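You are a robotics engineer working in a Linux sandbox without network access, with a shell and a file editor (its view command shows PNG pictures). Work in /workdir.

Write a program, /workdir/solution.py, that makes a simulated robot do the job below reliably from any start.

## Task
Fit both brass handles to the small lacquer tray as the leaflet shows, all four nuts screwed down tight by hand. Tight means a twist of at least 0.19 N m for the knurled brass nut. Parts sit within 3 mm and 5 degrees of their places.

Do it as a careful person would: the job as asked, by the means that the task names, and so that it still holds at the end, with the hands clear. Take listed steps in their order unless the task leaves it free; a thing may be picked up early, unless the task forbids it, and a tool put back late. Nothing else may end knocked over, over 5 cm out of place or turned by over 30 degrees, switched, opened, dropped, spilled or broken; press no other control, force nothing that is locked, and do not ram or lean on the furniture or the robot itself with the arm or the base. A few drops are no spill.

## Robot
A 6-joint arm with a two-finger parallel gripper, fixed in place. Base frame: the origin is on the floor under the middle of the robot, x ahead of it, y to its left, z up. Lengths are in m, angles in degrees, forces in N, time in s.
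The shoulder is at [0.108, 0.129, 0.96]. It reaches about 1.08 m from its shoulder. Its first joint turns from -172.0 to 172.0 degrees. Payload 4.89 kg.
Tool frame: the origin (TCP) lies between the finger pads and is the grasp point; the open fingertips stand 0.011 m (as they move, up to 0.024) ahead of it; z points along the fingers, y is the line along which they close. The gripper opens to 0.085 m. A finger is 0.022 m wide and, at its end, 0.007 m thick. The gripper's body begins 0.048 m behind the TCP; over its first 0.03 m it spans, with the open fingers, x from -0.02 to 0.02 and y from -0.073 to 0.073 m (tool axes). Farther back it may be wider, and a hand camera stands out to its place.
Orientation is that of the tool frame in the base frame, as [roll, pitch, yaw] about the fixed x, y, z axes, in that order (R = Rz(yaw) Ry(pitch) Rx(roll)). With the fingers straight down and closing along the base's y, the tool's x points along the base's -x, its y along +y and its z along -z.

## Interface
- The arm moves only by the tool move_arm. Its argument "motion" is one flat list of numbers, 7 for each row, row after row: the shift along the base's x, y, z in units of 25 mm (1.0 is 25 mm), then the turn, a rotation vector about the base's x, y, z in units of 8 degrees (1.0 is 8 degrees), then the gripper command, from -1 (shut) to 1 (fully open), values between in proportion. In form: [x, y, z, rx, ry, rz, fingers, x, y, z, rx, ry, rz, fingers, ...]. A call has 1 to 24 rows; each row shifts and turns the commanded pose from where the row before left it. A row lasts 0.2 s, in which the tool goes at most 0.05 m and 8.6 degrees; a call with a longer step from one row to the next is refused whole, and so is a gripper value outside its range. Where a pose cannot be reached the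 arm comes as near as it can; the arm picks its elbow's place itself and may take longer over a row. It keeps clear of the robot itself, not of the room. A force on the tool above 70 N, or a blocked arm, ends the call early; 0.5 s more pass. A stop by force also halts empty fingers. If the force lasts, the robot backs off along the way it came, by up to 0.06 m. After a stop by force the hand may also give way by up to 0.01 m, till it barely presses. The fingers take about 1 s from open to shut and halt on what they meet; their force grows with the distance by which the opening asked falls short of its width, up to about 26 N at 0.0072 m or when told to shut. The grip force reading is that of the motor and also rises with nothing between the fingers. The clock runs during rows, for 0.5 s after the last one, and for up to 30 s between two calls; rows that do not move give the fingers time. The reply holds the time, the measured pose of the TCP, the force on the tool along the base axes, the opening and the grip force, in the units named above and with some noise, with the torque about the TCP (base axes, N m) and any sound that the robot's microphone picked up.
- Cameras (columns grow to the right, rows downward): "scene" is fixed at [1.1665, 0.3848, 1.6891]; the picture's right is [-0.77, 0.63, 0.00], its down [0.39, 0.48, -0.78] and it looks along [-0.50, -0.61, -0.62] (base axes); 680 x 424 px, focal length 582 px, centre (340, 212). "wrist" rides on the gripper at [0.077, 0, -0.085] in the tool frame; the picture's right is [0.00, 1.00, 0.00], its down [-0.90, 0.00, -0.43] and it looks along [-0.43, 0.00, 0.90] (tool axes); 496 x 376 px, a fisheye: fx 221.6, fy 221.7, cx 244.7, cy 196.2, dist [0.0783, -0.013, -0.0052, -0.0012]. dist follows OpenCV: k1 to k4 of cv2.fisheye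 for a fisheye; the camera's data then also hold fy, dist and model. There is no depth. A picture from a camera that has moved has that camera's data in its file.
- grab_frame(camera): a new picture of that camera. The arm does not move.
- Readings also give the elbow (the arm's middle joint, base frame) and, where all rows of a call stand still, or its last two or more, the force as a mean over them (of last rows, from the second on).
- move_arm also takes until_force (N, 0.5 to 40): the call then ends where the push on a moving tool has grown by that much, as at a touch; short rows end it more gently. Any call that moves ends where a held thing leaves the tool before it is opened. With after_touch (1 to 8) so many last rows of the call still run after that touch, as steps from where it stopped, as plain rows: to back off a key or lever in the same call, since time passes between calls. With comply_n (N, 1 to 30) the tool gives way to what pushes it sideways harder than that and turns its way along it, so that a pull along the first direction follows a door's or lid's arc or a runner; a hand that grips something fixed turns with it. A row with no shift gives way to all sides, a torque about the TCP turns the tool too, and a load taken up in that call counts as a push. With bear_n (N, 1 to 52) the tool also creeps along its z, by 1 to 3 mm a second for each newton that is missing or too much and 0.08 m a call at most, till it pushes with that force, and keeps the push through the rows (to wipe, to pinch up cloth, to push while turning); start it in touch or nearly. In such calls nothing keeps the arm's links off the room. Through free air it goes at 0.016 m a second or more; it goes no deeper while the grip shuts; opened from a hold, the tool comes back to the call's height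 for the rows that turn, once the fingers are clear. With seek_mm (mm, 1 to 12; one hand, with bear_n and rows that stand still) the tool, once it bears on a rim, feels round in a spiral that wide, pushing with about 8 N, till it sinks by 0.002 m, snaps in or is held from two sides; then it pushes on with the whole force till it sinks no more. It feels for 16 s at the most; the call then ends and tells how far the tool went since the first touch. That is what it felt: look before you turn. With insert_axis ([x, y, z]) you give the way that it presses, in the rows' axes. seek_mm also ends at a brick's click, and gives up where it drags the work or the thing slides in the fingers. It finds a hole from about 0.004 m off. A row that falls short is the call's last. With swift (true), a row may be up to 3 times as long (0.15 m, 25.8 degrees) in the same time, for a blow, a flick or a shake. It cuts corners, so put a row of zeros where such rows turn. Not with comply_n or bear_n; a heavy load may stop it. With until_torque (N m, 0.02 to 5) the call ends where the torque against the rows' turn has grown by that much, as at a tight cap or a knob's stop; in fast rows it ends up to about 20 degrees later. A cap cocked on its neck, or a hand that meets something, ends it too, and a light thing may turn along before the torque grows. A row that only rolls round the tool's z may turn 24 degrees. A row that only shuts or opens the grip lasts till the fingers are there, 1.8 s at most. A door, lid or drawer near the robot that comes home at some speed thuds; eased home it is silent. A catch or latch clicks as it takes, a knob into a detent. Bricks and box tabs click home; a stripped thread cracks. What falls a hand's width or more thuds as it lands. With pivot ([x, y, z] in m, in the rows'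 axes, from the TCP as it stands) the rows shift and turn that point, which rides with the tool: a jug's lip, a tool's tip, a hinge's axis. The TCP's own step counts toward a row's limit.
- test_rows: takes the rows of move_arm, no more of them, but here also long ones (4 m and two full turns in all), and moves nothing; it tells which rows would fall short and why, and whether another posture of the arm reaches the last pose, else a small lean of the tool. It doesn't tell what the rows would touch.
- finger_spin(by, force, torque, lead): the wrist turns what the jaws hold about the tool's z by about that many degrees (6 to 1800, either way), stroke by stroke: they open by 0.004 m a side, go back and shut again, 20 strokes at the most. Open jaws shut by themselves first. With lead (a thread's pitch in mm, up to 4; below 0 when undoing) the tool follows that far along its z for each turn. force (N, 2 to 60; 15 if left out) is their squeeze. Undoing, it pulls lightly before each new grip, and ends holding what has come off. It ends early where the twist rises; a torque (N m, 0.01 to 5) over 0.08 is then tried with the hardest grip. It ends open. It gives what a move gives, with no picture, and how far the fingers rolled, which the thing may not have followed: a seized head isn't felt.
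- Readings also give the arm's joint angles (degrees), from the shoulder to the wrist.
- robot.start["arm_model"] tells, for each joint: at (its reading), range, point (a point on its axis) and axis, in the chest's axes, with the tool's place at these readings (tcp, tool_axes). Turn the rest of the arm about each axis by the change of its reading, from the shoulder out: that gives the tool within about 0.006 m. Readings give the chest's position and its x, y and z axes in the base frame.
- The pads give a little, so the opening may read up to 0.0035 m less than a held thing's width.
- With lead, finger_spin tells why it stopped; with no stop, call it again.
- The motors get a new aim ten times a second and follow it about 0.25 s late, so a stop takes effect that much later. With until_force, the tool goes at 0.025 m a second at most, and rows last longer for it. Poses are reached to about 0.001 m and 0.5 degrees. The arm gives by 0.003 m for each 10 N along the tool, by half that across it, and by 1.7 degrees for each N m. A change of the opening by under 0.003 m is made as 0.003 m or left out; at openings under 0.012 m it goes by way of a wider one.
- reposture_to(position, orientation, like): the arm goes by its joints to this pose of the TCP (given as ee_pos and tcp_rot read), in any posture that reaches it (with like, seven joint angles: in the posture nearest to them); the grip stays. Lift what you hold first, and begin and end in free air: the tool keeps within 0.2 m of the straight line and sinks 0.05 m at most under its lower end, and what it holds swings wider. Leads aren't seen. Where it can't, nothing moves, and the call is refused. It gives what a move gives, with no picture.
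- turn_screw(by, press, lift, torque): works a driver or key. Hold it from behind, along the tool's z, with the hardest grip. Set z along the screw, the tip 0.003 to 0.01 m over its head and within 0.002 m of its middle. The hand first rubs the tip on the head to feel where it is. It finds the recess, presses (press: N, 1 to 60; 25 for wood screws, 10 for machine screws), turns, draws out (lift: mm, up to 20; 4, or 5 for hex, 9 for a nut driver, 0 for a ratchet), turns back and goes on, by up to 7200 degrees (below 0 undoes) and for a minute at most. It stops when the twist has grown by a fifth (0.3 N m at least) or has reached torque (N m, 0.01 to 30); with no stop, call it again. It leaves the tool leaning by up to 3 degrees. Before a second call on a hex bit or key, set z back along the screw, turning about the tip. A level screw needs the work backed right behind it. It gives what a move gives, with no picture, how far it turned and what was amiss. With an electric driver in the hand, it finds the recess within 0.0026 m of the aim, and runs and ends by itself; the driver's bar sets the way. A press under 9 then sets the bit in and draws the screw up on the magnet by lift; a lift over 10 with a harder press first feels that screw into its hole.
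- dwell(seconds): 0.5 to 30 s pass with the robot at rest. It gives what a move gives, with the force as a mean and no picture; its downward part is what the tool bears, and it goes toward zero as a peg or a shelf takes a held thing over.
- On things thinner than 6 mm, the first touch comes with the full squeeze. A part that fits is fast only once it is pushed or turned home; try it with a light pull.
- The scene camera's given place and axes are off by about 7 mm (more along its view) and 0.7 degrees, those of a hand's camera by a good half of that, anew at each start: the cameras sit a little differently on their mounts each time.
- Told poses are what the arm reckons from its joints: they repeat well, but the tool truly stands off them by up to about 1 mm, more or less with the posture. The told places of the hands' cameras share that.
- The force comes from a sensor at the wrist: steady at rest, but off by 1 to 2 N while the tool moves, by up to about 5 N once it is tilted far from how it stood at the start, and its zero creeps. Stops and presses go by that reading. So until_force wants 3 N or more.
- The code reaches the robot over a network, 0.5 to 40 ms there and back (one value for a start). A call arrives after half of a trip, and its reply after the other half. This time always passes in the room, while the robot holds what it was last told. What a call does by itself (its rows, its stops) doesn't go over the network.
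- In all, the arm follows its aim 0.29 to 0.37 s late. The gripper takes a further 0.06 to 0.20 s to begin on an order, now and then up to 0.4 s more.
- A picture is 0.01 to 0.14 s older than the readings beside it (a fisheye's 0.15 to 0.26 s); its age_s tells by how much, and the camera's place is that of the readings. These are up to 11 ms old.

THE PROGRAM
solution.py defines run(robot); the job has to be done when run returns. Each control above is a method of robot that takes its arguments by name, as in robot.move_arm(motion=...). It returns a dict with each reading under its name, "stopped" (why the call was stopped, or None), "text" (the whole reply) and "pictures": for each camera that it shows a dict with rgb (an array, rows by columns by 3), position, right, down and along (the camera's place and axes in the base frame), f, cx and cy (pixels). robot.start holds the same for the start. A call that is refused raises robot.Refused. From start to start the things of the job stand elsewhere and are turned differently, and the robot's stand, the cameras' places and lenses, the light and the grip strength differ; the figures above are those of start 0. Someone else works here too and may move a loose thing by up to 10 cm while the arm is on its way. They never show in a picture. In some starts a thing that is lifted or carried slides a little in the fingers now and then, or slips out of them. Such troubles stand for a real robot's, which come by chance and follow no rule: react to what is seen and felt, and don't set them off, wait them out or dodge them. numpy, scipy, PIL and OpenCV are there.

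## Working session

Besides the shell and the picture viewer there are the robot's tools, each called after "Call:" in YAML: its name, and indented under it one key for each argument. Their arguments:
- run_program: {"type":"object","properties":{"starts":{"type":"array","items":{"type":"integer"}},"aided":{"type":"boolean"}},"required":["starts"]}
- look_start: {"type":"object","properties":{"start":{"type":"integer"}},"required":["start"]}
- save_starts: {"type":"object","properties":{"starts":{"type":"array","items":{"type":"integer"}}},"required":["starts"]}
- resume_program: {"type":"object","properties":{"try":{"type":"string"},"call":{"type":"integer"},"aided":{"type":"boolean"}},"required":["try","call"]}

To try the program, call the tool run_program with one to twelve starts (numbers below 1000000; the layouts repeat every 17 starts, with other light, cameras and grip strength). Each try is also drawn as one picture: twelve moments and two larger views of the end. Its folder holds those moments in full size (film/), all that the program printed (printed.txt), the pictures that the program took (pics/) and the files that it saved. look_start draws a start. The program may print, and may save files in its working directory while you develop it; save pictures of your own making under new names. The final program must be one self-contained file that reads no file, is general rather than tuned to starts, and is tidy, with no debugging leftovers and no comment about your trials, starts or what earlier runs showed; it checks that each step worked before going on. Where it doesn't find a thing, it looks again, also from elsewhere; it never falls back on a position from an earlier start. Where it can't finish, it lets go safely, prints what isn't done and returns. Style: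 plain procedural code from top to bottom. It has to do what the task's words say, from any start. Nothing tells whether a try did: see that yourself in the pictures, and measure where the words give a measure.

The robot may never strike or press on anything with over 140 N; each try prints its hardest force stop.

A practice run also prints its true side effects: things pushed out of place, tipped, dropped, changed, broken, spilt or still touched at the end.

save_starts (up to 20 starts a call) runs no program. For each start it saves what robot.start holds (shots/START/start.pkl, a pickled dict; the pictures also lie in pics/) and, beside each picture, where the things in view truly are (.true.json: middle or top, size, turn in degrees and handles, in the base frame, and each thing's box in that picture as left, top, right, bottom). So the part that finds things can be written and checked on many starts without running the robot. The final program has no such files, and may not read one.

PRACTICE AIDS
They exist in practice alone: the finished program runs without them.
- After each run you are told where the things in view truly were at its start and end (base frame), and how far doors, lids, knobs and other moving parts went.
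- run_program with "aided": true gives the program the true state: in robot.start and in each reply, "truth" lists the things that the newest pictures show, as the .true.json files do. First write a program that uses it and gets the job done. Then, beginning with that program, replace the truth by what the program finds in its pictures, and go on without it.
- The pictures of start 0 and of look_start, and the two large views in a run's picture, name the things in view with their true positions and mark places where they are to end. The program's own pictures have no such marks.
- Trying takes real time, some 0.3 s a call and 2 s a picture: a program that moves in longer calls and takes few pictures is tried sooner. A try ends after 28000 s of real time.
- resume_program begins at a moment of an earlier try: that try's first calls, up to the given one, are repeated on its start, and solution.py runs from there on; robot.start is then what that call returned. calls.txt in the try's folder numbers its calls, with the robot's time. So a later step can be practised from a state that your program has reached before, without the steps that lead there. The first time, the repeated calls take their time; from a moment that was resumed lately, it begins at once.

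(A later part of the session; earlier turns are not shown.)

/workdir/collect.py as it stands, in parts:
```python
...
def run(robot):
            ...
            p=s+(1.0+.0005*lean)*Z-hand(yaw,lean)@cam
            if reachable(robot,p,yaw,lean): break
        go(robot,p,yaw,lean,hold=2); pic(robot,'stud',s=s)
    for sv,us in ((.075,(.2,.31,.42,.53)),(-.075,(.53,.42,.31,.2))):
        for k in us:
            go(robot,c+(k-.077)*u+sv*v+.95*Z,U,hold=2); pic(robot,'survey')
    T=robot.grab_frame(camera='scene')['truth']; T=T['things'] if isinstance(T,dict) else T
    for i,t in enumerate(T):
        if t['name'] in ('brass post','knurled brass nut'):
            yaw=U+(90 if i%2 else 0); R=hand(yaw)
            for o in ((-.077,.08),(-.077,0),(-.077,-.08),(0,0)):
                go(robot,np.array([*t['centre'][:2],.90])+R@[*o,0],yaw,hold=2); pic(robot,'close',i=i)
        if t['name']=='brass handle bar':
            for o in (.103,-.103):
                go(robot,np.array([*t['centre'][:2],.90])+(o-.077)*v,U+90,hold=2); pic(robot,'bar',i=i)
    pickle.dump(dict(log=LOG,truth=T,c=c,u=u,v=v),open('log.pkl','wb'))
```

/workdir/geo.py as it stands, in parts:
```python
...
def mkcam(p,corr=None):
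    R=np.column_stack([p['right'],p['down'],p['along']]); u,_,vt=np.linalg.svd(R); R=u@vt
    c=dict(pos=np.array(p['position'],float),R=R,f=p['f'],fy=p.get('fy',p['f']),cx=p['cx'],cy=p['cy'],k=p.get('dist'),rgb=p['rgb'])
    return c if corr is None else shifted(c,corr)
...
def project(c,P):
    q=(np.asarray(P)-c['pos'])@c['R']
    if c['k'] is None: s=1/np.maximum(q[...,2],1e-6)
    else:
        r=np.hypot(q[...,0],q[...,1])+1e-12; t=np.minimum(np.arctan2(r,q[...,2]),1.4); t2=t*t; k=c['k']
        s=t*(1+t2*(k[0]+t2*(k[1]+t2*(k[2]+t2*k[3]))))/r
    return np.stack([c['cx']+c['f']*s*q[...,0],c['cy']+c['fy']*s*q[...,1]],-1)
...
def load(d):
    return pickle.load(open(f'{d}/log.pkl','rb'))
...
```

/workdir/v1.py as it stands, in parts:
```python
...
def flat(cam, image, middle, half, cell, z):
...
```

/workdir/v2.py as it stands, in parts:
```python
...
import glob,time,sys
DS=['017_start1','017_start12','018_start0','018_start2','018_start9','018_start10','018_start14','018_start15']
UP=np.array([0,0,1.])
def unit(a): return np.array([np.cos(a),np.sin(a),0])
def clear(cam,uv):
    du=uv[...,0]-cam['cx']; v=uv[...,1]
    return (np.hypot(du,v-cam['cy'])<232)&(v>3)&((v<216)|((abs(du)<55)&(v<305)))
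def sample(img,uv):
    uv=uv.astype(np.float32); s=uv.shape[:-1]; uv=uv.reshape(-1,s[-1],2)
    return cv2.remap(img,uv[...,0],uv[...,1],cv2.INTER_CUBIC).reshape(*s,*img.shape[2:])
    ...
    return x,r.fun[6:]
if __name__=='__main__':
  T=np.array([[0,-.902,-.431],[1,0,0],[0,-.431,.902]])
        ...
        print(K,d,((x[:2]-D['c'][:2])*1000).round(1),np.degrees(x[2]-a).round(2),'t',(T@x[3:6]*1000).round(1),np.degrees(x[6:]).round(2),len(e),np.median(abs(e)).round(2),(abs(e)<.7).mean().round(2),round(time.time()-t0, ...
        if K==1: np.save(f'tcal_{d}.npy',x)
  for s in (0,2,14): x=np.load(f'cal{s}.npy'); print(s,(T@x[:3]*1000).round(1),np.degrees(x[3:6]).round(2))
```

View /workdir/a.png

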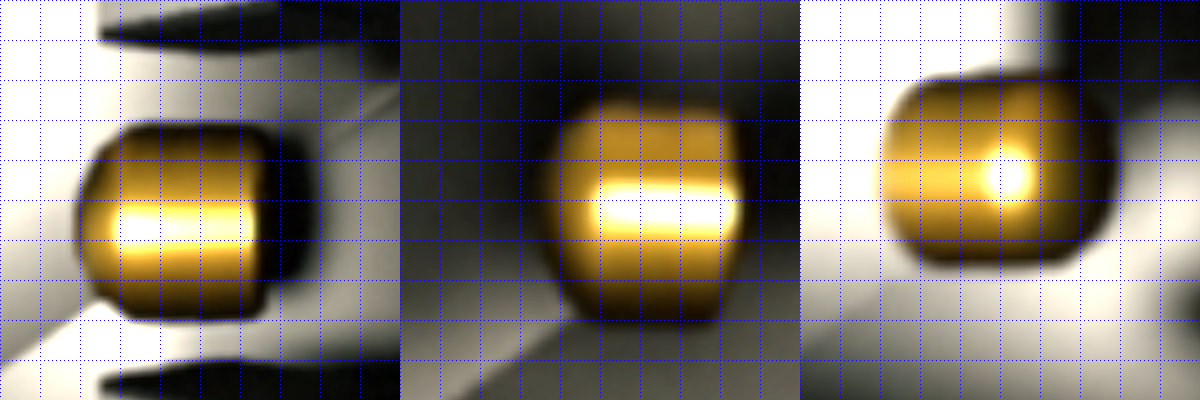

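View /workdir/b.png

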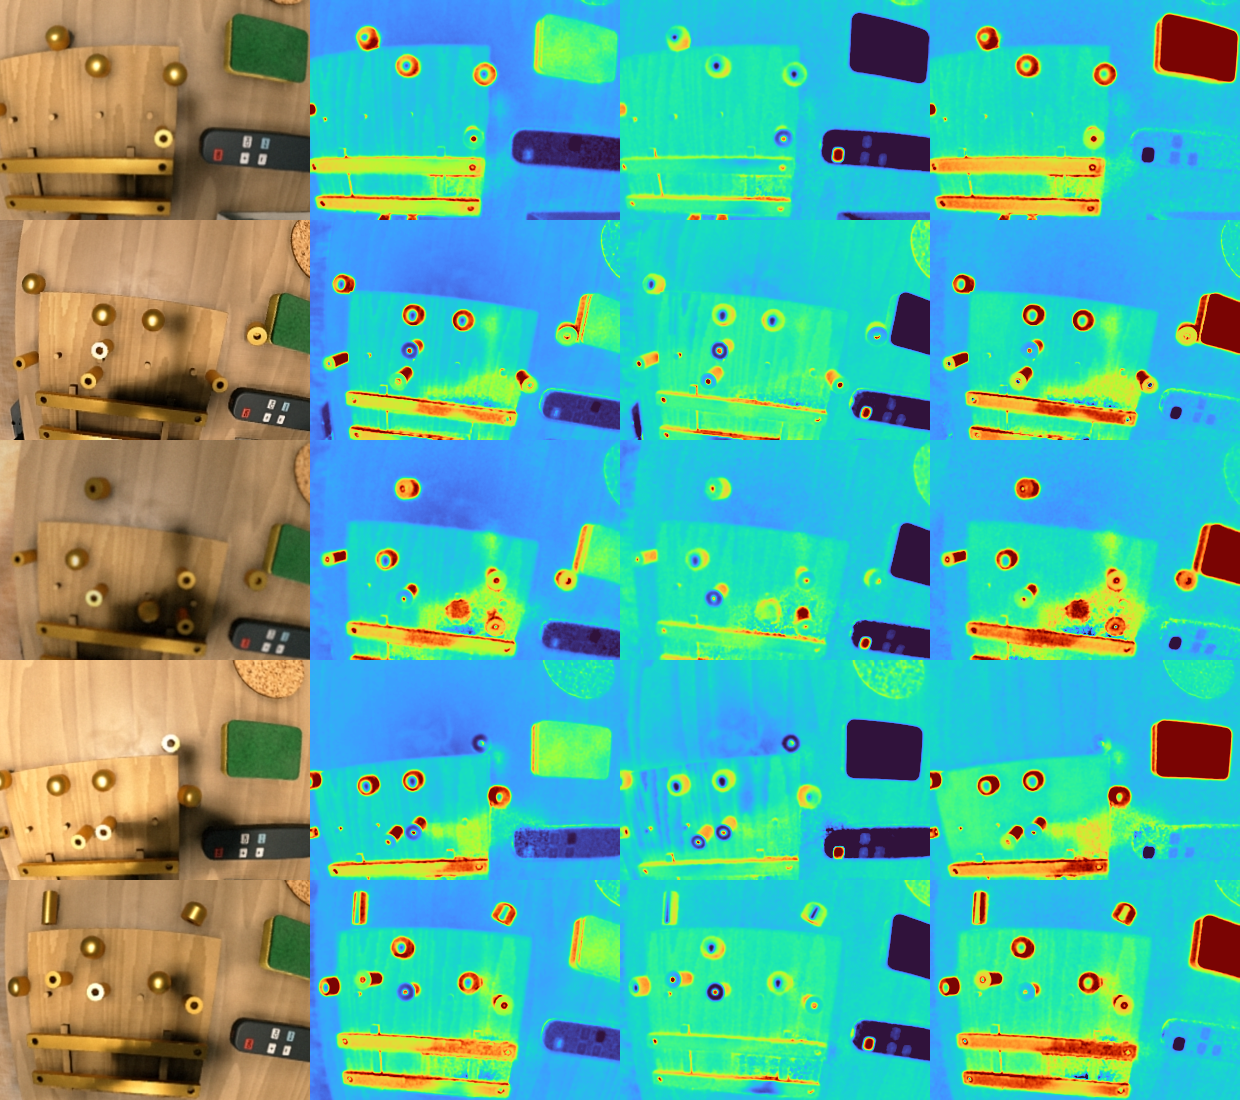

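```bash
cd /workdir; cat > v3.py <<'E'
from v2 import *
RINGS={'post':np.array([[-.02,.009],[.02,.009]]),
       'nut':np.array([[-.012,.0128],[.0045,.0128],[.0085,.0098],[.0115,.004]])}
RNG=np.random.default_rng(0)
P=dict(m=.27,s=.10,k=.10)
def brassiness(cam):
    rgb=cv2.GaussianBlur(cam['rgb'].astype(np.float32),(0,0),.7)+6
    r,g,b=np.log(rgb).transpose(2,0,1)
    yellow=2*g-r-b
    v,u=np.indices(r.shape); seen=clear(cam,np.stack([u,v],-1))
    wood=seen&(r-b>.45)&(r-g>.15)&(rgb[...,0]>60)
    level=np.median(yellow[wood]); shade=np.clip(np.median(r[wood])-r,0,1.5)
    score=np.clip((yellow-level-P['m']-P['k']*shade)/P['s'],-1,1)
    score[(r-g<.03)]=-1
    glare=np.clip((rgb[...,1]-215)/20,0,1)
    return ((score*(1-glare)+np.maximum(score,0)*glare)*seen).astype(np.float32)
def outline(cam,kind,mid,axis):
    rings=RINGS[kind]
    e1=np.cross(axis,[.31,.53,.79]); e1/=np.linalg.norm(e1,axis=1,keepdims=True); e2=np.cross(axis,e1)
    ctr=mid[:,None]+axis[:,None]*rings[:,:1]
    c=project(cam,ctr); a,b=(project(cam,ctr+e[:,None]*rings[:,1:])-c for e in (e1,e2))
    t=np.arange(20)*np.pi/10; n=np.array([np.cos(t),np.sin(t)])
    an,bn=a@n,b@n; w=np.hypot(an,bn)+1e-9
    pts=c[:,:,None]+(an/w)[...,None]*a[:,:,None]+(bn/w)[...,None]*b[:,:,None]
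    return np.take_along_axis(pts,(c@n+w).argmax(1)[:,None,:,None],1)[:,0]
def cover(cams,sums,kind,mid,axis):
    total=0
    for cam,s in zip(cams,sums):
        p=outline(cam,kind,mid,axis); d=np.roll(p,-1,1)-p
        q=(p[:,:,None]+d[:,:,None]*np.array([1/8,3/8,5/8,7/8])[:,None]).astype(np.float32).reshape(len(p),-1,2)
        f=cv2.remap(s,q[...,0]-.5,q[...,1],cv2.INTER_LINEAR,borderMode=cv2.BORDER_REPLICATE).reshape(len(p),-1,4).mean(2)
        total=total+(f*d[...,1]).sum(1)
    return total
def depth(kind,axis):
    r=RINGS[kind]; return (r[:,1]*np.sqrt(np.maximum(0,1-axis[:,2:]**2))-r[:,0]*axis[:,2:]).max(1)
def fit_part(cams,maps,spot):
    use=[i for i,c in enumerate(cams) if clear(c,project(c,np.array([*spot,.78])))]
    if len(use)<2: return None
    cams=[cams[i] for i in use]; sums=[np.cumsum(maps[i],1) for i in use]; out=[]
    for kind in RINGS:
        n=500
        x=np.c_[spot+RNG.normal(0,.004,(n,2)),RNG.uniform(.76,.768,n),RNG.normal(0,1,(n,3))]; x[:60,3:]=[0,0,1]
        for k in range(10):
            x[:,3:]/=np.linalg.norm(x[:,3:],axis=1,keepdims=True); x[:,2]=x[:,2].clip(.759,.775)
            mid=x[:,:3]+depth(kind,x[:,3:])[:,None]*UP
            s=cover(cams,sums,kind,mid,x[:,3:]); best=np.argsort(-s)[:25]
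            part=dict(kind=kind,mid=mid[best[0]],axis=x[best[0],3:],foot=x[best[0],2],score=s[best[0]])
            x=np.r_[x[best],np.repeat(x[best],8,0)+RNG.normal(0,.75**k,(200,6))*[.002,.002,.002,.25,.25,.25]]
        area=sum(cv2.contourArea(outline(c,kind,part['mid'][None],part['axis'][None])[0].astype(np.float32)) for c in cams)
        part['fill']=part['score']/area; part['n']=len(cams); out.append(part)
    out.sort(key=lambda p:-p['score']); out[0]['ratio']=out[1]['score']/max(out[0]['score'],1)
    return out[0]
def blank(cams,maps,pts):
    for c,m in zip(cams,maps):
        hull=cv2.convexHull(project(c,pts).round().astype(np.int32)); mask=cv2.dilate(cv2.fillConvexPoly(np.zeros(m.shape,np.uint8),hull,1),np.ones((3,3)))
        m[mask>0]=np.minimum(m[mask>0],0)
def mean_view(cams,maps,mid,half,z,cell=.002):
    tops=[flat(c,m,mid,half,cell,z) for c,m in zip(cams,maps)]
    n=sum(t[1] for t in tops)
    return np.where(n>=2,sum(t[0]*t[1] for t in tops)/np.maximum(n,1),-1).astype(np.float32),tops[0][2]
def find_bars(cams,maps,mid,half):
    top,pts=mean_view(cams,maps,mid,half,.785); g=np.arange(-65,66)*.002; x,y=np.meshgrid(g,g); found=[]
    for a in np.radians(np.arange(0,180,1.5)):
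        out=np.maximum(abs(x*np.cos(a)+y*np.sin(a))-.115,abs(y*np.cos(a)-x*np.sin(a))-.009)
        body=np.clip(.5-out/.002,0,1); ring=((out>.006)&(out<.012))*1.
        s=cv2.filter2D(top,-1,body/body.sum()-.5*ring/ring.sum(),borderType=cv2.BORDER_REPLICATE)
        for j,i in np.argwhere((s>.8)&(s==cv2.dilate(s,np.ones((9,9))))): found.append((s[j,i],pts[j,i],a))
    bars=[]
    for s,p,a in sorted(found,key=lambda f:-f[0]):
        if all(abs((p-b['mid'])@np.cross(UP,b['axis']))>.016 or np.linalg.norm(p-b['mid'])>.2 for b in bars): bars.append(dict(kind='bar',mid=p-.002*UP,axis=unit(a),score=s))
    return bars
def solid(part):
    a=part['axis']; e1=np.cross(a,[.01,.02,1]); e1/=np.linalg.norm(e1); e2=np.cross(a,e1)
    if part['kind']=='bar': return np.array([part['mid']+l*a+w*e1+h*e2 for l in np.linspace(-.116,.116,9) for w in(-.01,.01) for h in(-.005,.005)])
    return np.array([part['mid']+l*a+r*(np.cos(t)*e1+np.sin(t)*e2) for l,r in RINGS[part['kind']] for t in np.arange(12)*np.pi/6])
def find_parts(cams,mid,half):
    maps=[brassiness(c) for c in cams]
    parts=find_bars(cams,maps,mid,half)
    for b in parts:
        pts=solid(b)
        for k in range(8): blank(cams,maps,pts[4*k:4*k+8])
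    tried=[]; rej=[]
    for _ in range(20):
        top,pts=mean_view(cams,maps,mid,half,.778); top=cv2.GaussianBlur(top,(0,0),2.5)
        for t in tried: top[np.linalg.norm(pts[...,:2]-t,axis=2)<.015]=-1
        j,i=np.unravel_index(top.argmax(),top.shape)
        if top[j,i]<.1: break
        tried.append(pts[j,i,:2]); p=fit_part(cams,maps,tried[-1])
        if p: p['peak']=top[j,i]
        if p and p['fill']>.35: parts.append(p); blank(cams,maps,solid(p))
        elif p: rej.append(p)
    return parts,rej
def report(parts,rej,T,verbose=False):
    T=[t for t in T if t['name'] in('brass post','knurled brass nut','brass handle bar')]; used=set(); s=''
    for t in T:
        d=[np.linalg.norm(p['mid']-t['centre']) for p in parts]; k=int(np.argmin(d)); p=parts[k]
        if d[k]>.012 or p['kind'] not in t['name']: s+=f" MISS {t['name']} {t['centre']} {p['kind']} {d[k]:.3f};"; continue
        used.add(k); tilt=np.degrees(np.arccos(p['axis'][2]))
        if p['kind']=='post': tilt=min(tilt,180-tilt)
        if p['kind']=='bar': s+=f" b{d[k]*1000:.0f}/{p['score']:.2f}"
        else: s+=f" {p['kind'][0]}{d[k]*1000:.1f}/{tilt:.0f}"+(f"({t['tilt']})" if t['tilt'] else '')+f"/{p['fill']:.2f}/{p['ratio']:.2f}".replace('0.','.')
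    for k,p in enumerate(parts):
        if k not in used: s+=f" EXTRA {p['kind']} {p['mid'].round(3)} {p.get('fill',p['score']):.2f};"
    return s+' rej '+str([round(float(p['fill']),2) for p in rej])
if __name__=='__main__':
    for d in DS:
        D=load('runs/'+d); x=np.load(f'tcal_{d}.npy'); t0=time.time()
        cams=[mkcam(l['pic'],x[3:]) for l in D['log'] if l['tag']=='survey']
        parts,rej=find_parts(cams,D['c']+.38*D['u'],.26)
        print(d[9:],report(parts,rej,D['truth']),round(time.time()-t0))
E
python v3.py
```

```text
1  p2.5/2/.54/.57 MISS brass post [0.253, 0.543, 0.78] nut 0.110; p2.2/3/.36/.41 p7.6/64/.86/.52 b0/1.25 b2/1.11 n2.2/80/.52/.62 MISS knurled brass nut [0.353, 0.618, 0.78] post 0.006; n1.7/101(23)/.66/.64 n0.6/4/.71/.75 EXTRA post [0.355 0.619 0.786] 0.78; EXTRA post [0.548 0.653 0.781] 0.43; rej [0.28] 4
12  p1.5/3/.55/.44 p4.1/10/.64/.53 p8.9/89/.49/.57 p0.7/3/.87/.62 b1/1.22 b1/1.18 n3.9/92(22)/.79/.63 n1.8/17(25)/.76/.61 n1.3/1/.80/.71 n1.0/6/.81/.71 EXTRA post [ 0.59  -0.65   0.778] 0.40; EXTRA post [ 0.628 -0.648  0.78 ] 0.50; rej [] 4
0  p3.7/1/.66/.51 p1.8/85(90)/.52/.59 p5.9/62/.70/.49 p2.1/14/.54/.34 b1/1.12 b1/1.12 n1.4/7(23)/.67/.63 n0.4/5/.72/.73 n1.2/4(24)/.72/.64 MISS knurled brass nut [0.768, -0.519, 0.78] post 0.003; EXTRA post [ 0.797 -0.597  0.781] 0.91; EXTRA post [ 0.77  -0.517  0.78 ] 0.95; rej [-0.0] 3
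2  p6.2/8/.51/.31 p0.5/9/.79/.41 p8.3/57/.66/.43 p0.6/2/.75/.71 b1/1.18 b2/1.11 n1.2/6/.74/.61 n0.4/1/.82/.71 MISS knurled brass nut [0.618, -0.511, 0.78] post 0.007; MISS knurled brass nut [0.627, -0.64, 0.773] post 0.008; EXTRA post [ 0.65  -0.654  0.773] 0.92; EXTRA post [ 0.624 -0.509  0.782] 0.90; EXTRA post [ 0.633 -0.641  0.778] 0.53; rej [0.27, -0.02] 3
9  p1.4/90(90)/.56/.23 p3.7/9/.39/.41 p5.0/12/.59/.42 p0.5/3/.60/.49 b1/1.09 b1/1.07 n7.5/174/.73/.72 MISS knurled brass nut [0.712, -0.383, 0.78] post 0.004; n3.6/84/.71/.87 n1.1/9/.69/.67 EXTRA post [ 0.712 -0.384  0.784] 0.84; EXTRA post [ 0.809 -0.603  0.775] 0.55; EXTRA post [ 0.779 -0.606  0.773] 0.46; rej [] 4
10  p2.8/20/1.22/.58 p2.3/2/.45/.58 p0.7/4/.63/.63 p2.8/7/.50/.64 b2/1.19 b2/1.13 MISS knurled brass nut [0.65, -0.372, 0.78] post 0.005; n3.7/15(153)/.78/.71 n3.6/116/.73/.72 MISS knurled brass nut [0.656, -0.592, 0.772] post 0.016; EXTRA post [ 0.669 -0.6    0.777] 1.30; EXTRA post [ 0.714 -0.598  0.781] 1.16; EXTRA post [ 0.649 -0.372  0.785] 0.81; EXTRA post [ 0.663 -0.584  0.787] 0.59; rej [] 3
14  p1.2/0/.54/.52 p1.2/2/.73/.63 p1.3/89(90)/.91/.32 p1.7/6/1.15/.61 b0/1.21 b0/1.24 n1.7/30(25)/.69/.65 n1.4/4/.84/.71 MISS knurled brass nut [0.582, -0.481, 0.78] post 0.010; n3.1/117(86)/.70/.65 EXTRA post [ 0.642 -0.608  0.769] 0.78; EXTRA post [ 0.587 -0.475  0.786] 0.68; rej [0.23] 3
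15  p1.1/3/.57/.36 p1.0/89(90)/.52/.45 p1.9/1/.54/.52 p1.2/5/.45/.48 b1/1.06 b1/1.07 MISS knurled brass nut [0.786, -0.369, 0.78] post 0.012; MISS knurled brass nut [0.768, -0.453, 0.78] post 0.003; MISS knurled brass nut [0.768, -0.511, 0.78] post 0.003; MISS knurled brass nut [0.744, -0.613, 0.775] post 0.007; EXTRA post [ 0.744 -0.609  0.781] 0.86; EXTRA post [ 0.769 -0.455  0.781] 1.06; EXTRA post [ 0.782 -0.375  0.79 ] 0.58; EXTRA post [ 0.803 -0.649  0.781] 0.85; EXTRA post [ 0.766 -0.51   0.778] 0.99; rej [] 4
```

```bash
cd /workdir; python - <<'E'
s=open('v3.py').read()
s=s.replace("sums=[np.cumsum(maps[i],1) for i in use]; out=[]","sums=[np.cumsum(maps[i],1) for i in use]; out=[]\n    sums=[s-s[:,[int(project(c,np.array([*spot,.78]))[0])]] for c,s in zip(cams,sums)]")
s=s.replace("np.array([1/8,3/8,5/8,7/8])","((np.arange(6)+.5)/6)").replace("reshape(len(p),-1,4).mean(2)","reshape(len(p),-1,6).mean(2)")
open('v3.py','w').write(s)
E
python v3.py; python - <<'E'
from v3 import *
rows=[]
for d,k in (('017_start1',1),('018_start0',2),('018_start9',2),('018_start15',5)):
    D=load('runs/'+d); x=np.load(f'tcal_{d}.npy')
    cams=[mkcam(l['pic'],x[3:]) for l in D['log'] if l['tag']=='survey']
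    parts,rej=find_parts(cams,D['c']+.38*D['u'],.26); c=cams[k]
    m=brassiness(c); ims=[]
    for im in (c['rgb'],np.repeat(((m+1)*127).astype(np.uint8)[...,None],3,2)):
        im=cv2.resize(im,None,fx=2,fy=2,interpolation=cv2.INTER_CUBIC)
        for p in parts:
            if p['kind']!='bar': cv2.polylines(im,[(outline(c,p['kind'],p['mid'][None],p['axis'][None])[0]*2+.5).round().astype(np.int32)],True,(255,0,0) if p['kind']=='nut' else (0,90,255))
        ims.append(im[20:330,300:900] if k<4 else im[20:330,150:750])
    rows.append(np.hstack(ims))
cv2.imwrite('a.png',np.vstack(rows)[...,::-1])
E
```

```text
1  p3.4/3/.52/.55 MISS brass post [0.253, 0.543, 0.78] nut 0.110; p1.8/0/.36/.32 p1.4/6/.53/.59 b0/1.25 b2/1.11 n1.9/10/.50/.63 n0.3/3/.64/.71 n1.7/103(23)/.64/.64 n7.1/177/.72/.73 rej [0.31, 0.31, 0.3, 0.28, 0.26] 5
12  p1.6/4/.56/.43 p2.3/1/.50/.56 p0.4/1/.49/.43 p1.0/1/.69/.56 b1/1.22 b1/1.18 n1.0/17(22)/.70/.62 n1.8/17(25)/.76/.61 n1.2/3/.79/.71 n8.1/176/.81/.67 rej [0.28, 0.25, 0.08, 0.23] 5
0  p0.8/1/.59/.52 p0.3/90(90)/.50/.56 p0.6/0/.61/.61 MISS brass post [0.701, -0.477, 0.788] post 0.037; b1/1.12 b1/1.12 n1.6/7(23)/.68/.62 n0.6/4/.72/.71 n1.2/4(24)/.72/.64 n0.9/13/.79/.72 EXTRA post [ 0.797 -0.602  0.776] 0.50; rej [-0.08, 0.34] 4
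2  MISS brass post [0.555, -0.353, 0.78] post 0.095; p0.2/0/.54/.53 p0.5/1/.58/.65 p0.7/1/.76/.66 b1/1.18 b2/1.11 n1.2/6/.74/.61 n0.5/3/.82/.71 n0.6/2/.84/.67 MISS knurled brass nut [0.627, -0.64, 0.773] post 0.016; EXTRA post [ 0.639 -0.651  0.777] 0.77; rej [0.25, 0.25, 0.25] 3
9  p1.0/89(90)/.37/.31 MISS brass post [0.769, -0.305, 0.78] nut 0.040; MISS brass post [0.714, -0.303, 0.78] nut 0.068; p2.0/2/.56/.43 b1/1.09 b1/1.07 n0.5/6/.73/.71 n0.8/5/.72/.67 n0.4/1/.61/.74 n1.2/9/.69/.66 rej [0.31, 0.31, 0.28, 0.29, 0.3, 0.23] 3
10  p1.6/2/.73/.66 p2.1/1/.45/.50 p2.4/5/.58/.65 p1.7/6/.43/.49 b2/1.19 b2/1.13 n0.6/3/.68/.71 n3.8/14(153)/.78/.71 n2.2/3/.72/.72 MISS knurled brass nut [0.656, -0.592, 0.772] post 0.012; EXTRA post [ 0.666 -0.596  0.776] 0.77; EXTRA post [ 0.711 -0.606  0.772] 0.45; rej [] 3
14  p2.3/1/.54/.52 p0.7/1/.65/.65 p1.5/90(90)/.50/.36 p1.0/1/.86/.70 b0/1.21 b0/1.24 n1.6/29(25)/.69/.65 n1.4/4/.84/.72 n1.0/2/.75/.68 n1.2/80(86)/.73/.62 EXTRA post [ 0.641 -0.603  0.773] 0.49; rej [0.06] 3
15  p1.1/3/.55/.34 p0.6/89(90)/.52/.45 p0.5/1/.52/.49 p0.7/2/.45/.44 b1/1.06 b1/1.07 n1.3/7/.66/.74 n1.4/4/.75/.70 n1.2/3/.70/.66 n4.6/167(23)/.70/.62 EXTRA post [ 0.806 -0.653  0.775] 0.41; rej [-0.14] 3
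```

View /workdir/a.png

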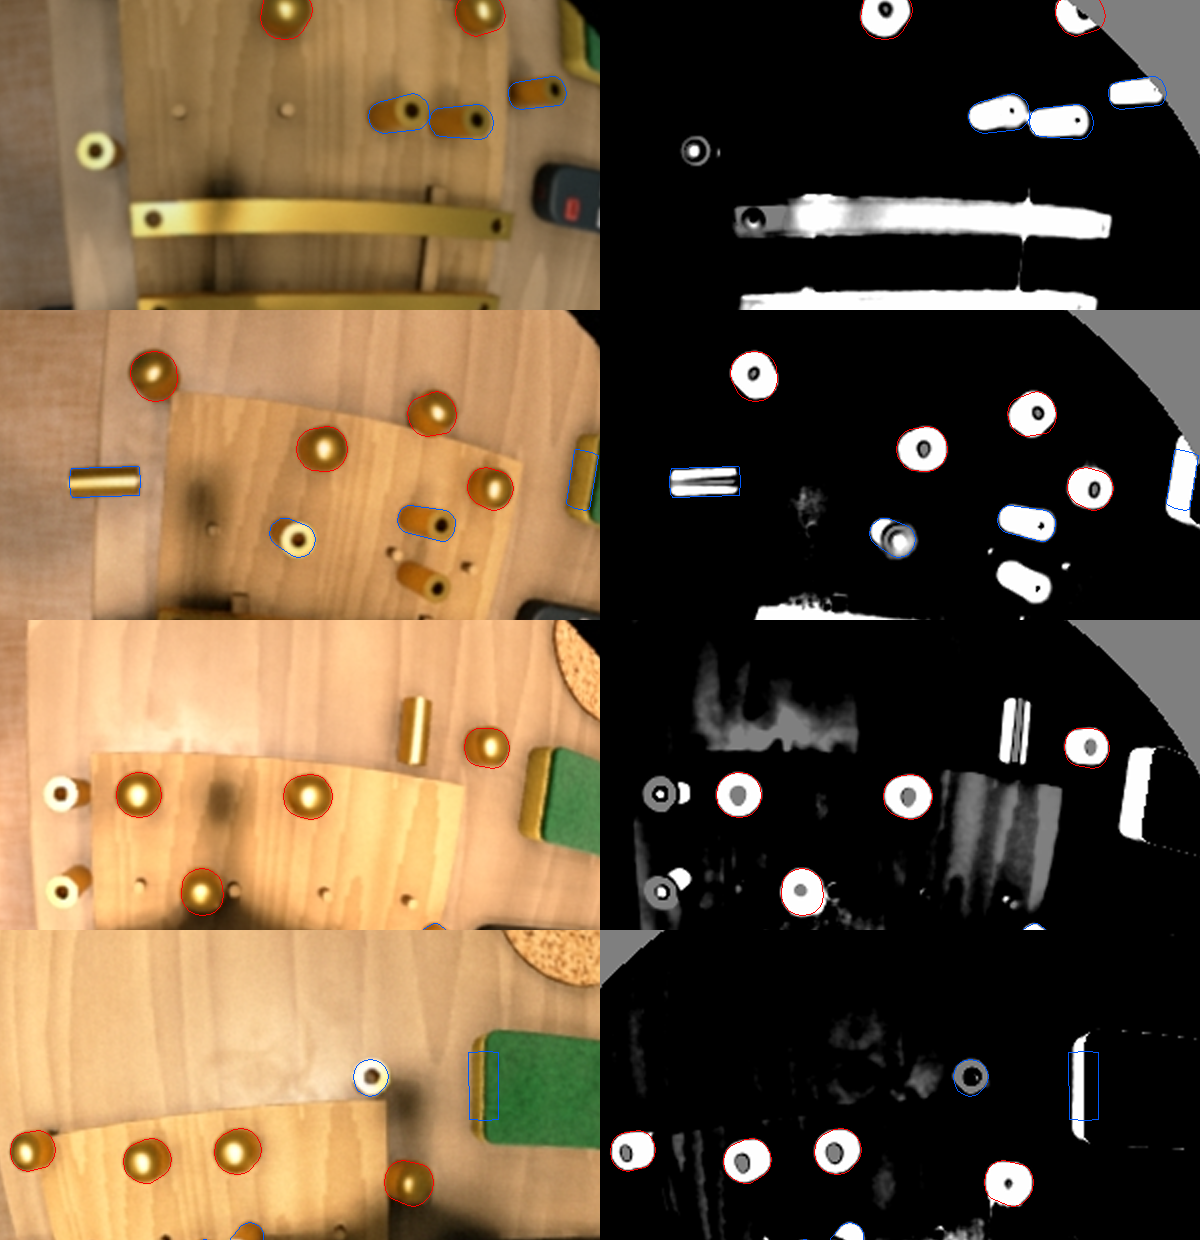

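```bash
cd /workdir; grep -h -o '"name": "\(sponge\|television remote\|coaster\)"[^}]*' shots/*/pics/*.true.json | sort -u | cut -c1-190 | awk '!s[$2 $3]++' | head -3; python - <<'E'
s=open('v3.py').read()
a=s.index('def brassiness'); b=s.index('def outline')
s=s[:a]+'''def disc(d): return cv2.getStructuringElement(cv2.MORPH_ELLIPSE,(int(d)|1,int(d)|1))
def brassiness(cam):
    rgb=cv2.GaussianBlur(cam['rgb'].astype(np.float32),(0,0),.7)+6
    r,g,b=np.ascontiguousarray(np.log(rgb).transpose(2,0,1))
    yellow=2*g-r-b
    v,u=np.indices(r.shape); seen=clear(cam,np.stack([u,v],-1))
    wood=seen&(r-b>.45)&(r-g>.15)&(rgb[...,0]>60)&(rgb[...,0]<250)
    level=np.median(yellow[wood]); shade=np.clip(np.median(r[wood])-r,0,1.5)
    score=np.clip((yellow-level-P['m']-P['k']*shade)/P['s'],-1,1)
    score[r-g<-.02]=-1
    mm=cam['f']/(cam['pos'][2]-.79)/1000
    peak=cv2.morphologyEx(g,cv2.MORPH_TOPHAT,disc(24*mm))
    glint=np.minimum(np.minimum((peak-.13)/.05,(.13-r+g)/.04),(g-np.median(g[wood])-.15)/.05)
    cam['brass']=(np.maximum(score,np.clip(glint,-1,1))*seen).astype(np.float32)
    cam['hole']=np.clip(cv2.morphologyEx(r,cv2.MORPH_BLACKHAT,disc(11*mm))/.8,0,1)*seen
    cam['green']=((g-r>.25)&(g-b>.2)&seen).astype(np.float32)
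    return cam['brass'].copy()
'''+s[b:]
s=s.replace("""        total=total+(f*d[...,1]).sum(1)
""","""        total=total+(f*d[...,1]).sum(1)
        for sign in (-1,1)[:1+(kind=='post')]:
            end=mid+sign*axis*-RINGS[kind][0,0]; look=cam['pos']-end; far=np.linalg.norm(look,axis=1)
            facing=np.clip(sign*(look*axis).sum(1)/far-.2,0,1); uv=project(cam,end)
            total+=P['h']*facing*(cam['f']/far)**2*(sample(cam['hole'].astype(np.float32),uv[None])[0]-.35)*clear(cam,uv)
""").replace("P=dict(","P=dict(h=2e-4,")
s=s.replace("""    parts=find_bars(cams,maps,mid,half)
""","""    hide_sponge(cams,maps,mid,half)
    parts=find_bars(cams,maps,mid,half)
""").replace("def find_parts(","""def hide_sponge(cams,maps,mid,half):
    top,pts=mean_view(cams,[c['green'] for c in cams],mid,half+.1,.792)
    n,label,stats,_=cv2.connectedComponentsWithStats((top>.6).astype(np.uint8))
    for k in range(1,n):
        if stats[k,4]>150:
            edge=cv2.convexHull(pts[label==k][:,:2].astype(np.float32))[:,0]
            blank(cams,maps,np.array([[*p,z] for p in edge for z in (.76,.792)]))
def find_parts(""")
s=s[:s.index("if __name__")]+'''def close_test(D,x):
    s=''
    for i,t in enumerate(D['truth']):
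        cams=[mkcam(l['pic'],x[3:]) for l in D['log'] if l['tag']=='close' and l['i']==i]
        if not cams: continue
        maps=[brassiness(c) for c in cams]; hide_sponge(cams,maps,t['centre'],.05)
        for o in D['truth']:
            if o['name']=='brass handle bar':
                pts=solid(dict(kind='bar',mid=np.array(o['centre']),axis=unit(np.radians(o['yaw']+90))))
                for k in range(8): blank(cams,maps,pts[4*k:4*k+8])
        p=fit_part(cams,maps,np.array(t['centre'][:2])+[.002,-.002])
        s+=report([p],[],[t])[:-7] if p else ' none'
    return s
if __name__=='__main__':
    for d in DS:
        D=load('runs/'+d); x=np.load(f'tcal_{d}.npy'); t0=time.time()
        if 's' in sys.argv[1]:
            cams=[mkcam(l['pic'],x[3:]) for l in D['log'] if l['tag']=='survey']
            parts,rej=find_parts(cams,D['c']+.38*D['u'],.26)
            print(d[9:],report(parts,rej,D['truth']),round(time.time()-t0))
        if 'c' in sys.argv[1]: print('  C',close_test(D,x))
'''
open('v3.py','w').write(s)
E
python v3.py sc
```

```text
1  p2.8/3/.91/.55 p2.1/9/.66/.49 p2.6/2/.85/.52 p2.2/6/.66/.50 b0/1.36 b0/1.30 n1.8/10/.60/.57 n0.2/2/.74/.72 n1.7/102(23)/.70/.65 n1.9/3/.67/.70 rej [] 4
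  C  p1.8/1/1.02/.63 p1.4/2/.67/.43 p2.9/1/1.00/.64 p3.2/3/.84/.47 n1.2/3/.75/.59 n0.9/1/.81/.66 n1.2/11(23)/.82/.59 n0.7/3/.82/.68
12  p1.7/3/.88/.52 p2.1/2/.73/.49 p1.7/1/.78/.55 p1.5/1/.85/.51 b1/1.42 b1/1.38 n1.1/16(22)/.73/.57 n1.9/16(25)/.79/.59 n1.1/2/.84/.69 n1.1/7/.85/.63 EXTRA post [ 0.33  -0.677  0.78 ] 0.51; EXTRA post [ 0.376 -0.704  0.796] 0.43; rej [0.31, 0.27] 5
  C  p3.3/4/1.01/.72 p3.7/1/.91/.43 p3.1/1/.73/.59 p1.2/0/.97/.53 n0.6/67(22)/.85/.64 n2.1/19(25)/.87/.62 n1.3/6/.91/.64 n0.8/3/.84/.67
0  p0.7/1/.89/.47 p2.1/87(90)/.58/.58 p1.3/1/.87/.51 p0.8/1/.77/.37 b1/1.37 b1/1.37 n1.5/6(23)/.71/.63 n0.6/6/.78/.65 n1.1/4(24)/.75/.61 n1.1/14/.82/.66 rej [0.15, -0.3, 0.14, 0.11, 0.05] 6
  C  p1.0/1/.84/.54 p0.9/88(90)/.74/.55 p3.1/4/.88/.46 p0.7/1/.86/.52 n1.2/5(23)/.85/.70 n1.5/45/.84/.70 n1.7/39(24)/.84/.67 n0.7/1/.85/.68
2  p0.7/4/.66/.35 p1.2/1/.85/.56 p0.5/1/.84/.56 p1.4/2/.92/.58 b1/1.35 b2/1.36 n1.1/5/.80/.64 n0.5/3/.82/.70 n0.4/1/.82/.68 n2.2/164(153)/.60/.68 EXTRA post [ 0.345 -0.664  0.786] 0.71; EXTRA post [ 0.419 -0.663  0.781] 0.68; EXTRA post [ 0.461 -0.69   0.797] 0.63; rej [0.06, 0.05] 4
  C  p4.1/1/.76/.61 p1.5/1/.95/.66 p2.3/0/.77/.42 p1.5/1/.87/.59 n0.4/4/.86/.65 n0.5/8/.95/.69 n0.8/5/.90/.68 n0.9/169(153)/.87/.65
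9  p0.8/89(90)/.53/.44 p0.8/4/.57/.46 p0.9/5/.64/.48 p2.4/0/.87/.50 b1/1.25 b1/1.35 n0.4/6/.81/.67 n0.8/4/.79/.64 n0.7/1/.68/.72 n1.2/9/.75/.63 rej [0.19, 0.28] 4
  C  p0.5/90(90)/.53/.40 p1.8/2/.81/.58 p5.0/2/.75/.68 p0.8/1/.83/.37 n1.3/8/.92/.72 n0.5/6/.87/.66 n1.9/7/.88/.69 n0.3/3/.76/.69
10  p1.4/2/.90/.56 p2.0/1/.88/.51 p0.9/3/.87/.60 p1.3/5/.68/.52 b2/1.37 b2/1.36 n1.0/3/.76/.68 n1.1/161(153)/.80/.63 n2.0/5/.77/.66 n2.3/180(180)/.86/.70 EXTRA post [ 0.405 -0.615  0.782] 0.78; rej [0.28] 4
  C  p2.8/0/1.01/.55 p1.7/1/.96/.59 p2.9/1/.96/.51 p2.5/1/.92/.64 n3.3/12/.88/.70 n1.9/166(153)/.93/.67 n4.2/9/.84/.68 n3.0/176(180)/.80/.70
14  p1.6/1/.81/.58 p0.9/1/.93/.53 p1.5/90(90)/.65/.44 p0.8/2/1.02/.59 b0/1.44 b0/1.42 n1.6/28(25)/.73/.65 n1.4/4/.89/.70 n0.9/3/.80/.68 n1.1/81(86)/.78/.61 EXTRA post [ 0.306 -0.648  0.79 ] 0.69; EXTRA post [ 0.275 -0.61   0.782] 0.70; rej [] 4
  C  p4.0/6/.75/.65 p1.5/1/.85/.59 p2.5/86(90)/.79/.55 p1.3/1/.93/.40 n1.7/21(25)/.84/.69 n1.5/10/.91/.70 n1.8/3/.86/.69 n3.8/85(86)/.76/.69
15  p1.1/4/.88/.43 p0.5/89(90)/.59/.43 p0.4/1/.89/.57 p0.9/1/.85/.57 b1/1.35 b1/1.32 n1.5/6/.75/.73 n1.0/3/.83/.69 n1.0/3/.80/.68 n0.8/26(23)/.72/.62 EXTRA post [ 0.491 -0.663  0.786] 0.64; rej [0.31, 0.24, 0.23, 0.24, 0.21, 0.33] 6
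  C  p8.4/15/.95/.51 p0.5/90(90)/.77/.53 p1.7/5/.85/.56 p1.4/0/.87/.47 n1.1/2/.82/.75 n1.5/11/.90/.72 n2.0/54/.91/.73 n1.0/16(23)/.83/.65
```

```bash
cd /workdir; python - <<'E'
s=open('v3.py').read()
s=s.replace("    return cam['brass'].copy()\n","""    cam['edge']=np.dstack([cv2.Sobel(f,-1,*d)/8 for f in (yellow/P['ey'],g/P['eg']) for d in ((1,0),(0,1))])
    return cam['brass'].copy()
""")
s=s.replace("""        for sign in (-1,1)""","""        e=cv2.remap(cam['edge'],q[...,0],q[...,1],cv2.INTER_LINEAR).reshape(len(p),-1,6,2,2); size=np.linalg.norm(d,axis=2)[...,None]+1e-6
        e=(e[...,1]*d[:,:,None,None,0]-e[...,0]*d[:,:,None,None,1])/size[...,None]
        e=np.hypot(np.maximum(e[...,0],0),e[...,1])
        total+=P['e']*(np.tanh(e)*size*clear(cam,q).reshape(e.shape)).mean(2).sum(1)
        for sign in (-1,1)""").replace("P=dict(","P=dict(e=4,ey=.25,eg=.3,")
s=s[:s.index("def close_test")]
open('v3.py','w').write(s)
E
cat > t3.py <<'E'
import v3
from v3 import *
def cases():
    out=[]
    for d in DS:
        D=load('runs/'+d); x=np.load(f'tcal_{d}.npy')
        for i,t in enumerate(D['truth']):
            cams=[mkcam(l['pic'],x[3:]) for l in D['log'] if l['tag']=='close' and l['i']==i]
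            if cams: out.append((d,t,cams,D['truth']))
    return out
def prep(t,cams,T):
    maps=[brassiness(c) for c in cams]; hide_sponge(cams,maps,t['centre'],.05)
    for o in T:
        if o['name']=='brass handle bar':
            pts=solid(dict(kind='bar',mid=np.array(o['centre']),axis=unit(np.radians(o['yaw']+90))))
            for k in range(8): blank(cams,maps,pts[4*k:4*k+8])
    return maps
def run(C,show=False):
    R=[]
    for d,t,cams,T in C:
        p=fit_part(cams,prep(t,cams,T),np.array(t['centre'][:2])+[.002,-.002])
        tilt=np.degrees(np.arccos(p['axis'][2])); tilt=min(tilt,180-tilt) if p['kind']=='post' else tilt
        e=(p['mid']-t['centre'])*1000; R.append([p['kind']=='nut',p['kind'] in t['name'],*e,tilt-t['tilt']])
        if show and (np.hypot(*e[:2])>1.6 or abs(tilt-t['tilt'])>10 or not R[-1][1]): print('  ',d,p['kind'],t['centre'],e.round(1),round(tilt),t['tilt'])
    R=np.array(R)
    for k in (0,1):
        r=R[R[:,0]==k]; print(' ',('post','nut')[k],'wrong',int((1-r[:,1]).sum()),'xy',np.percentile(np.hypot(r[:,2],r[:,3]),[50,90,100]).round(1),'z',r[:,4].mean().round(1),r[:,4].std().round(1),'tilt',np.percentile(abs(r[:,5]),[50,90,100]).round(),end='')
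    print()
if __name__=='__main__':
    C=cases()
    for a in sys.argv[1:]:
        exec(a); print(a); run(C,a==sys.argv[-1])
E
python t3.py "P['e']=0" "P['e']=4" "P['e']=12"
```

```text
P['e']=0
  post wrong 0 xy [0.6 1.3 3.5] z 2.0 1.6 tilt [ 1.  5. 14.]  nut wrong 0 xy [0.9 1.3 2. ] z 0.5 1.2 tilt [ 7. 15. 42.]
P['e']=4
  post wrong 0 xy [0.6 0.9 3.6] z 1.9 1.4 tilt [ 1.  2. 13.]  nut wrong 0 xy [0.7 1.2 3.7] z 0.2 1.6 tilt [  7.  13. 176.]
P['e']=12
   017_start1 nut [0.399, 0.657, 0.775] [-0.4 -0.6 -0.5] 11 23
   017_start12 nut [0.607, -0.462, 0.775] [-1.5 -0.9  0.5] 20 25
   018_start0 nut [0.801, -0.303, 0.775] [-0.2 -0.7  0.3] 8 23
   018_start2 nut [0.627, -0.64, 0.773] [-0.7 -0.4 -1. ] 164 153
   018_start10 nut [0.597, -0.465, 0.78] [-0.1  0.9  0.3] 87 0
   018_start14 post [0.671, -0.342, 0.768] [-1.8 -0.2  1.1] 87 90
   018_start15 post [0.805, -0.589, 0.78] [ 2.9 -2.9  4.9] 14 0
  post wrong 0 xy [0.5 1.  4.1] z 1.7 1.1 tilt [ 1.  2. 14.]  nut wrong 0 xy [0.6 1.  1.7] z -0.0 0.7 tilt [ 4. 11. 87.]
```

```bash
cd /workdir; cat > t4.py <<'E'
from t3 import *
from scipy.optimize import minimize
P['e']=1000; P['h']=0
C=[c for c in cases() if 'nut' in c[1]['name'] and c[1]['tilt']==0]
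S=[]
for d,t,cams,T in C:
    maps=prep(t,cams,T); cams=[c for c in cams if clear(c,project(c,np.array(t['centre'])))]
    S.append((cams,[np.zeros_like(m) for m in maps],np.array([*t['centre'][:2],t['foot_top_z'][0]+.012])))
g=np.arange(-1.5,1.6,.25)/1000; G=np.array([[a,b,0] for a in g for b in g]); A=np.tile(UP,(len(G),1))
def rings(x):
    t=np.radians([0,25,50,75]); 
    return np.array([[-.012+x[4]/1000,x[0]/1000]]+[[(x[1]+x[2]*np.sin(a))/1000,x[3]/1000*np.cos(a)] for a in t]+[[(x[5])/1000,x[0]/1000]])
def f(x):
    RINGS['nut']=rings(x); return -sum(cover(c,s,'nut',m+G,A).max() for c,s,m in S)/1e5
x0=np.array([12.8,4.5,7,12.5,0,4.5]); print(f(x0))
for x0 in (x0,np.array([12.5,0,11.5,12,0,2])):
    r=minimize(f,x0,method='Nelder-Mead',options=dict(maxfev=170,initial_simplex=np.r_[[x0],x0+np.diag([.4,1.5,1.5,.6,1,1.5])])); print(r.x.round(2),r.fun)
E
python t4.py; python - <<'E'
from t3 import *
P['e']=12
ims=[]
for d,t,cams,T in cases():
    if (d,t['centre'][0]) in (('017_start1',.399),('018_start0',.801),('018_start10',.597),('018_start14',.618)):
        p=fit_part(cams,prep(t,cams,T),np.array(t['centre'][:2])); row=[]
        for c in cams:
            u,v=project(c,p['mid']).round().astype(int); im=cv2.resize(np.pad(c['rgb'],((30,30),(30,30),(0,0)))[v+5:v+55,u+5:u+55],None,fx=5,fy=5,interpolation=cv2.INTER_CUBIC)
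            for q in (outline(c,'nut',p['mid'][None],p['axis'][None])[0]-[u-25,v-25])*5+2: cv2.circle(im,tuple(q.round().astype(int)),1,(0,0,255),-1)
            row.append(im)
        ims.append(np.hstack(row))
cv2.imwrite('a.png',np.vstack(ims)[...,::-1])
E
```

```text
-47.638780768601286
[12.12  4.54  7.03 12.56  0.79  4.72] -48.717111836405884
[12.46  0.52 10.14 11.08  1.77  4.81] -48.62974866093996
```

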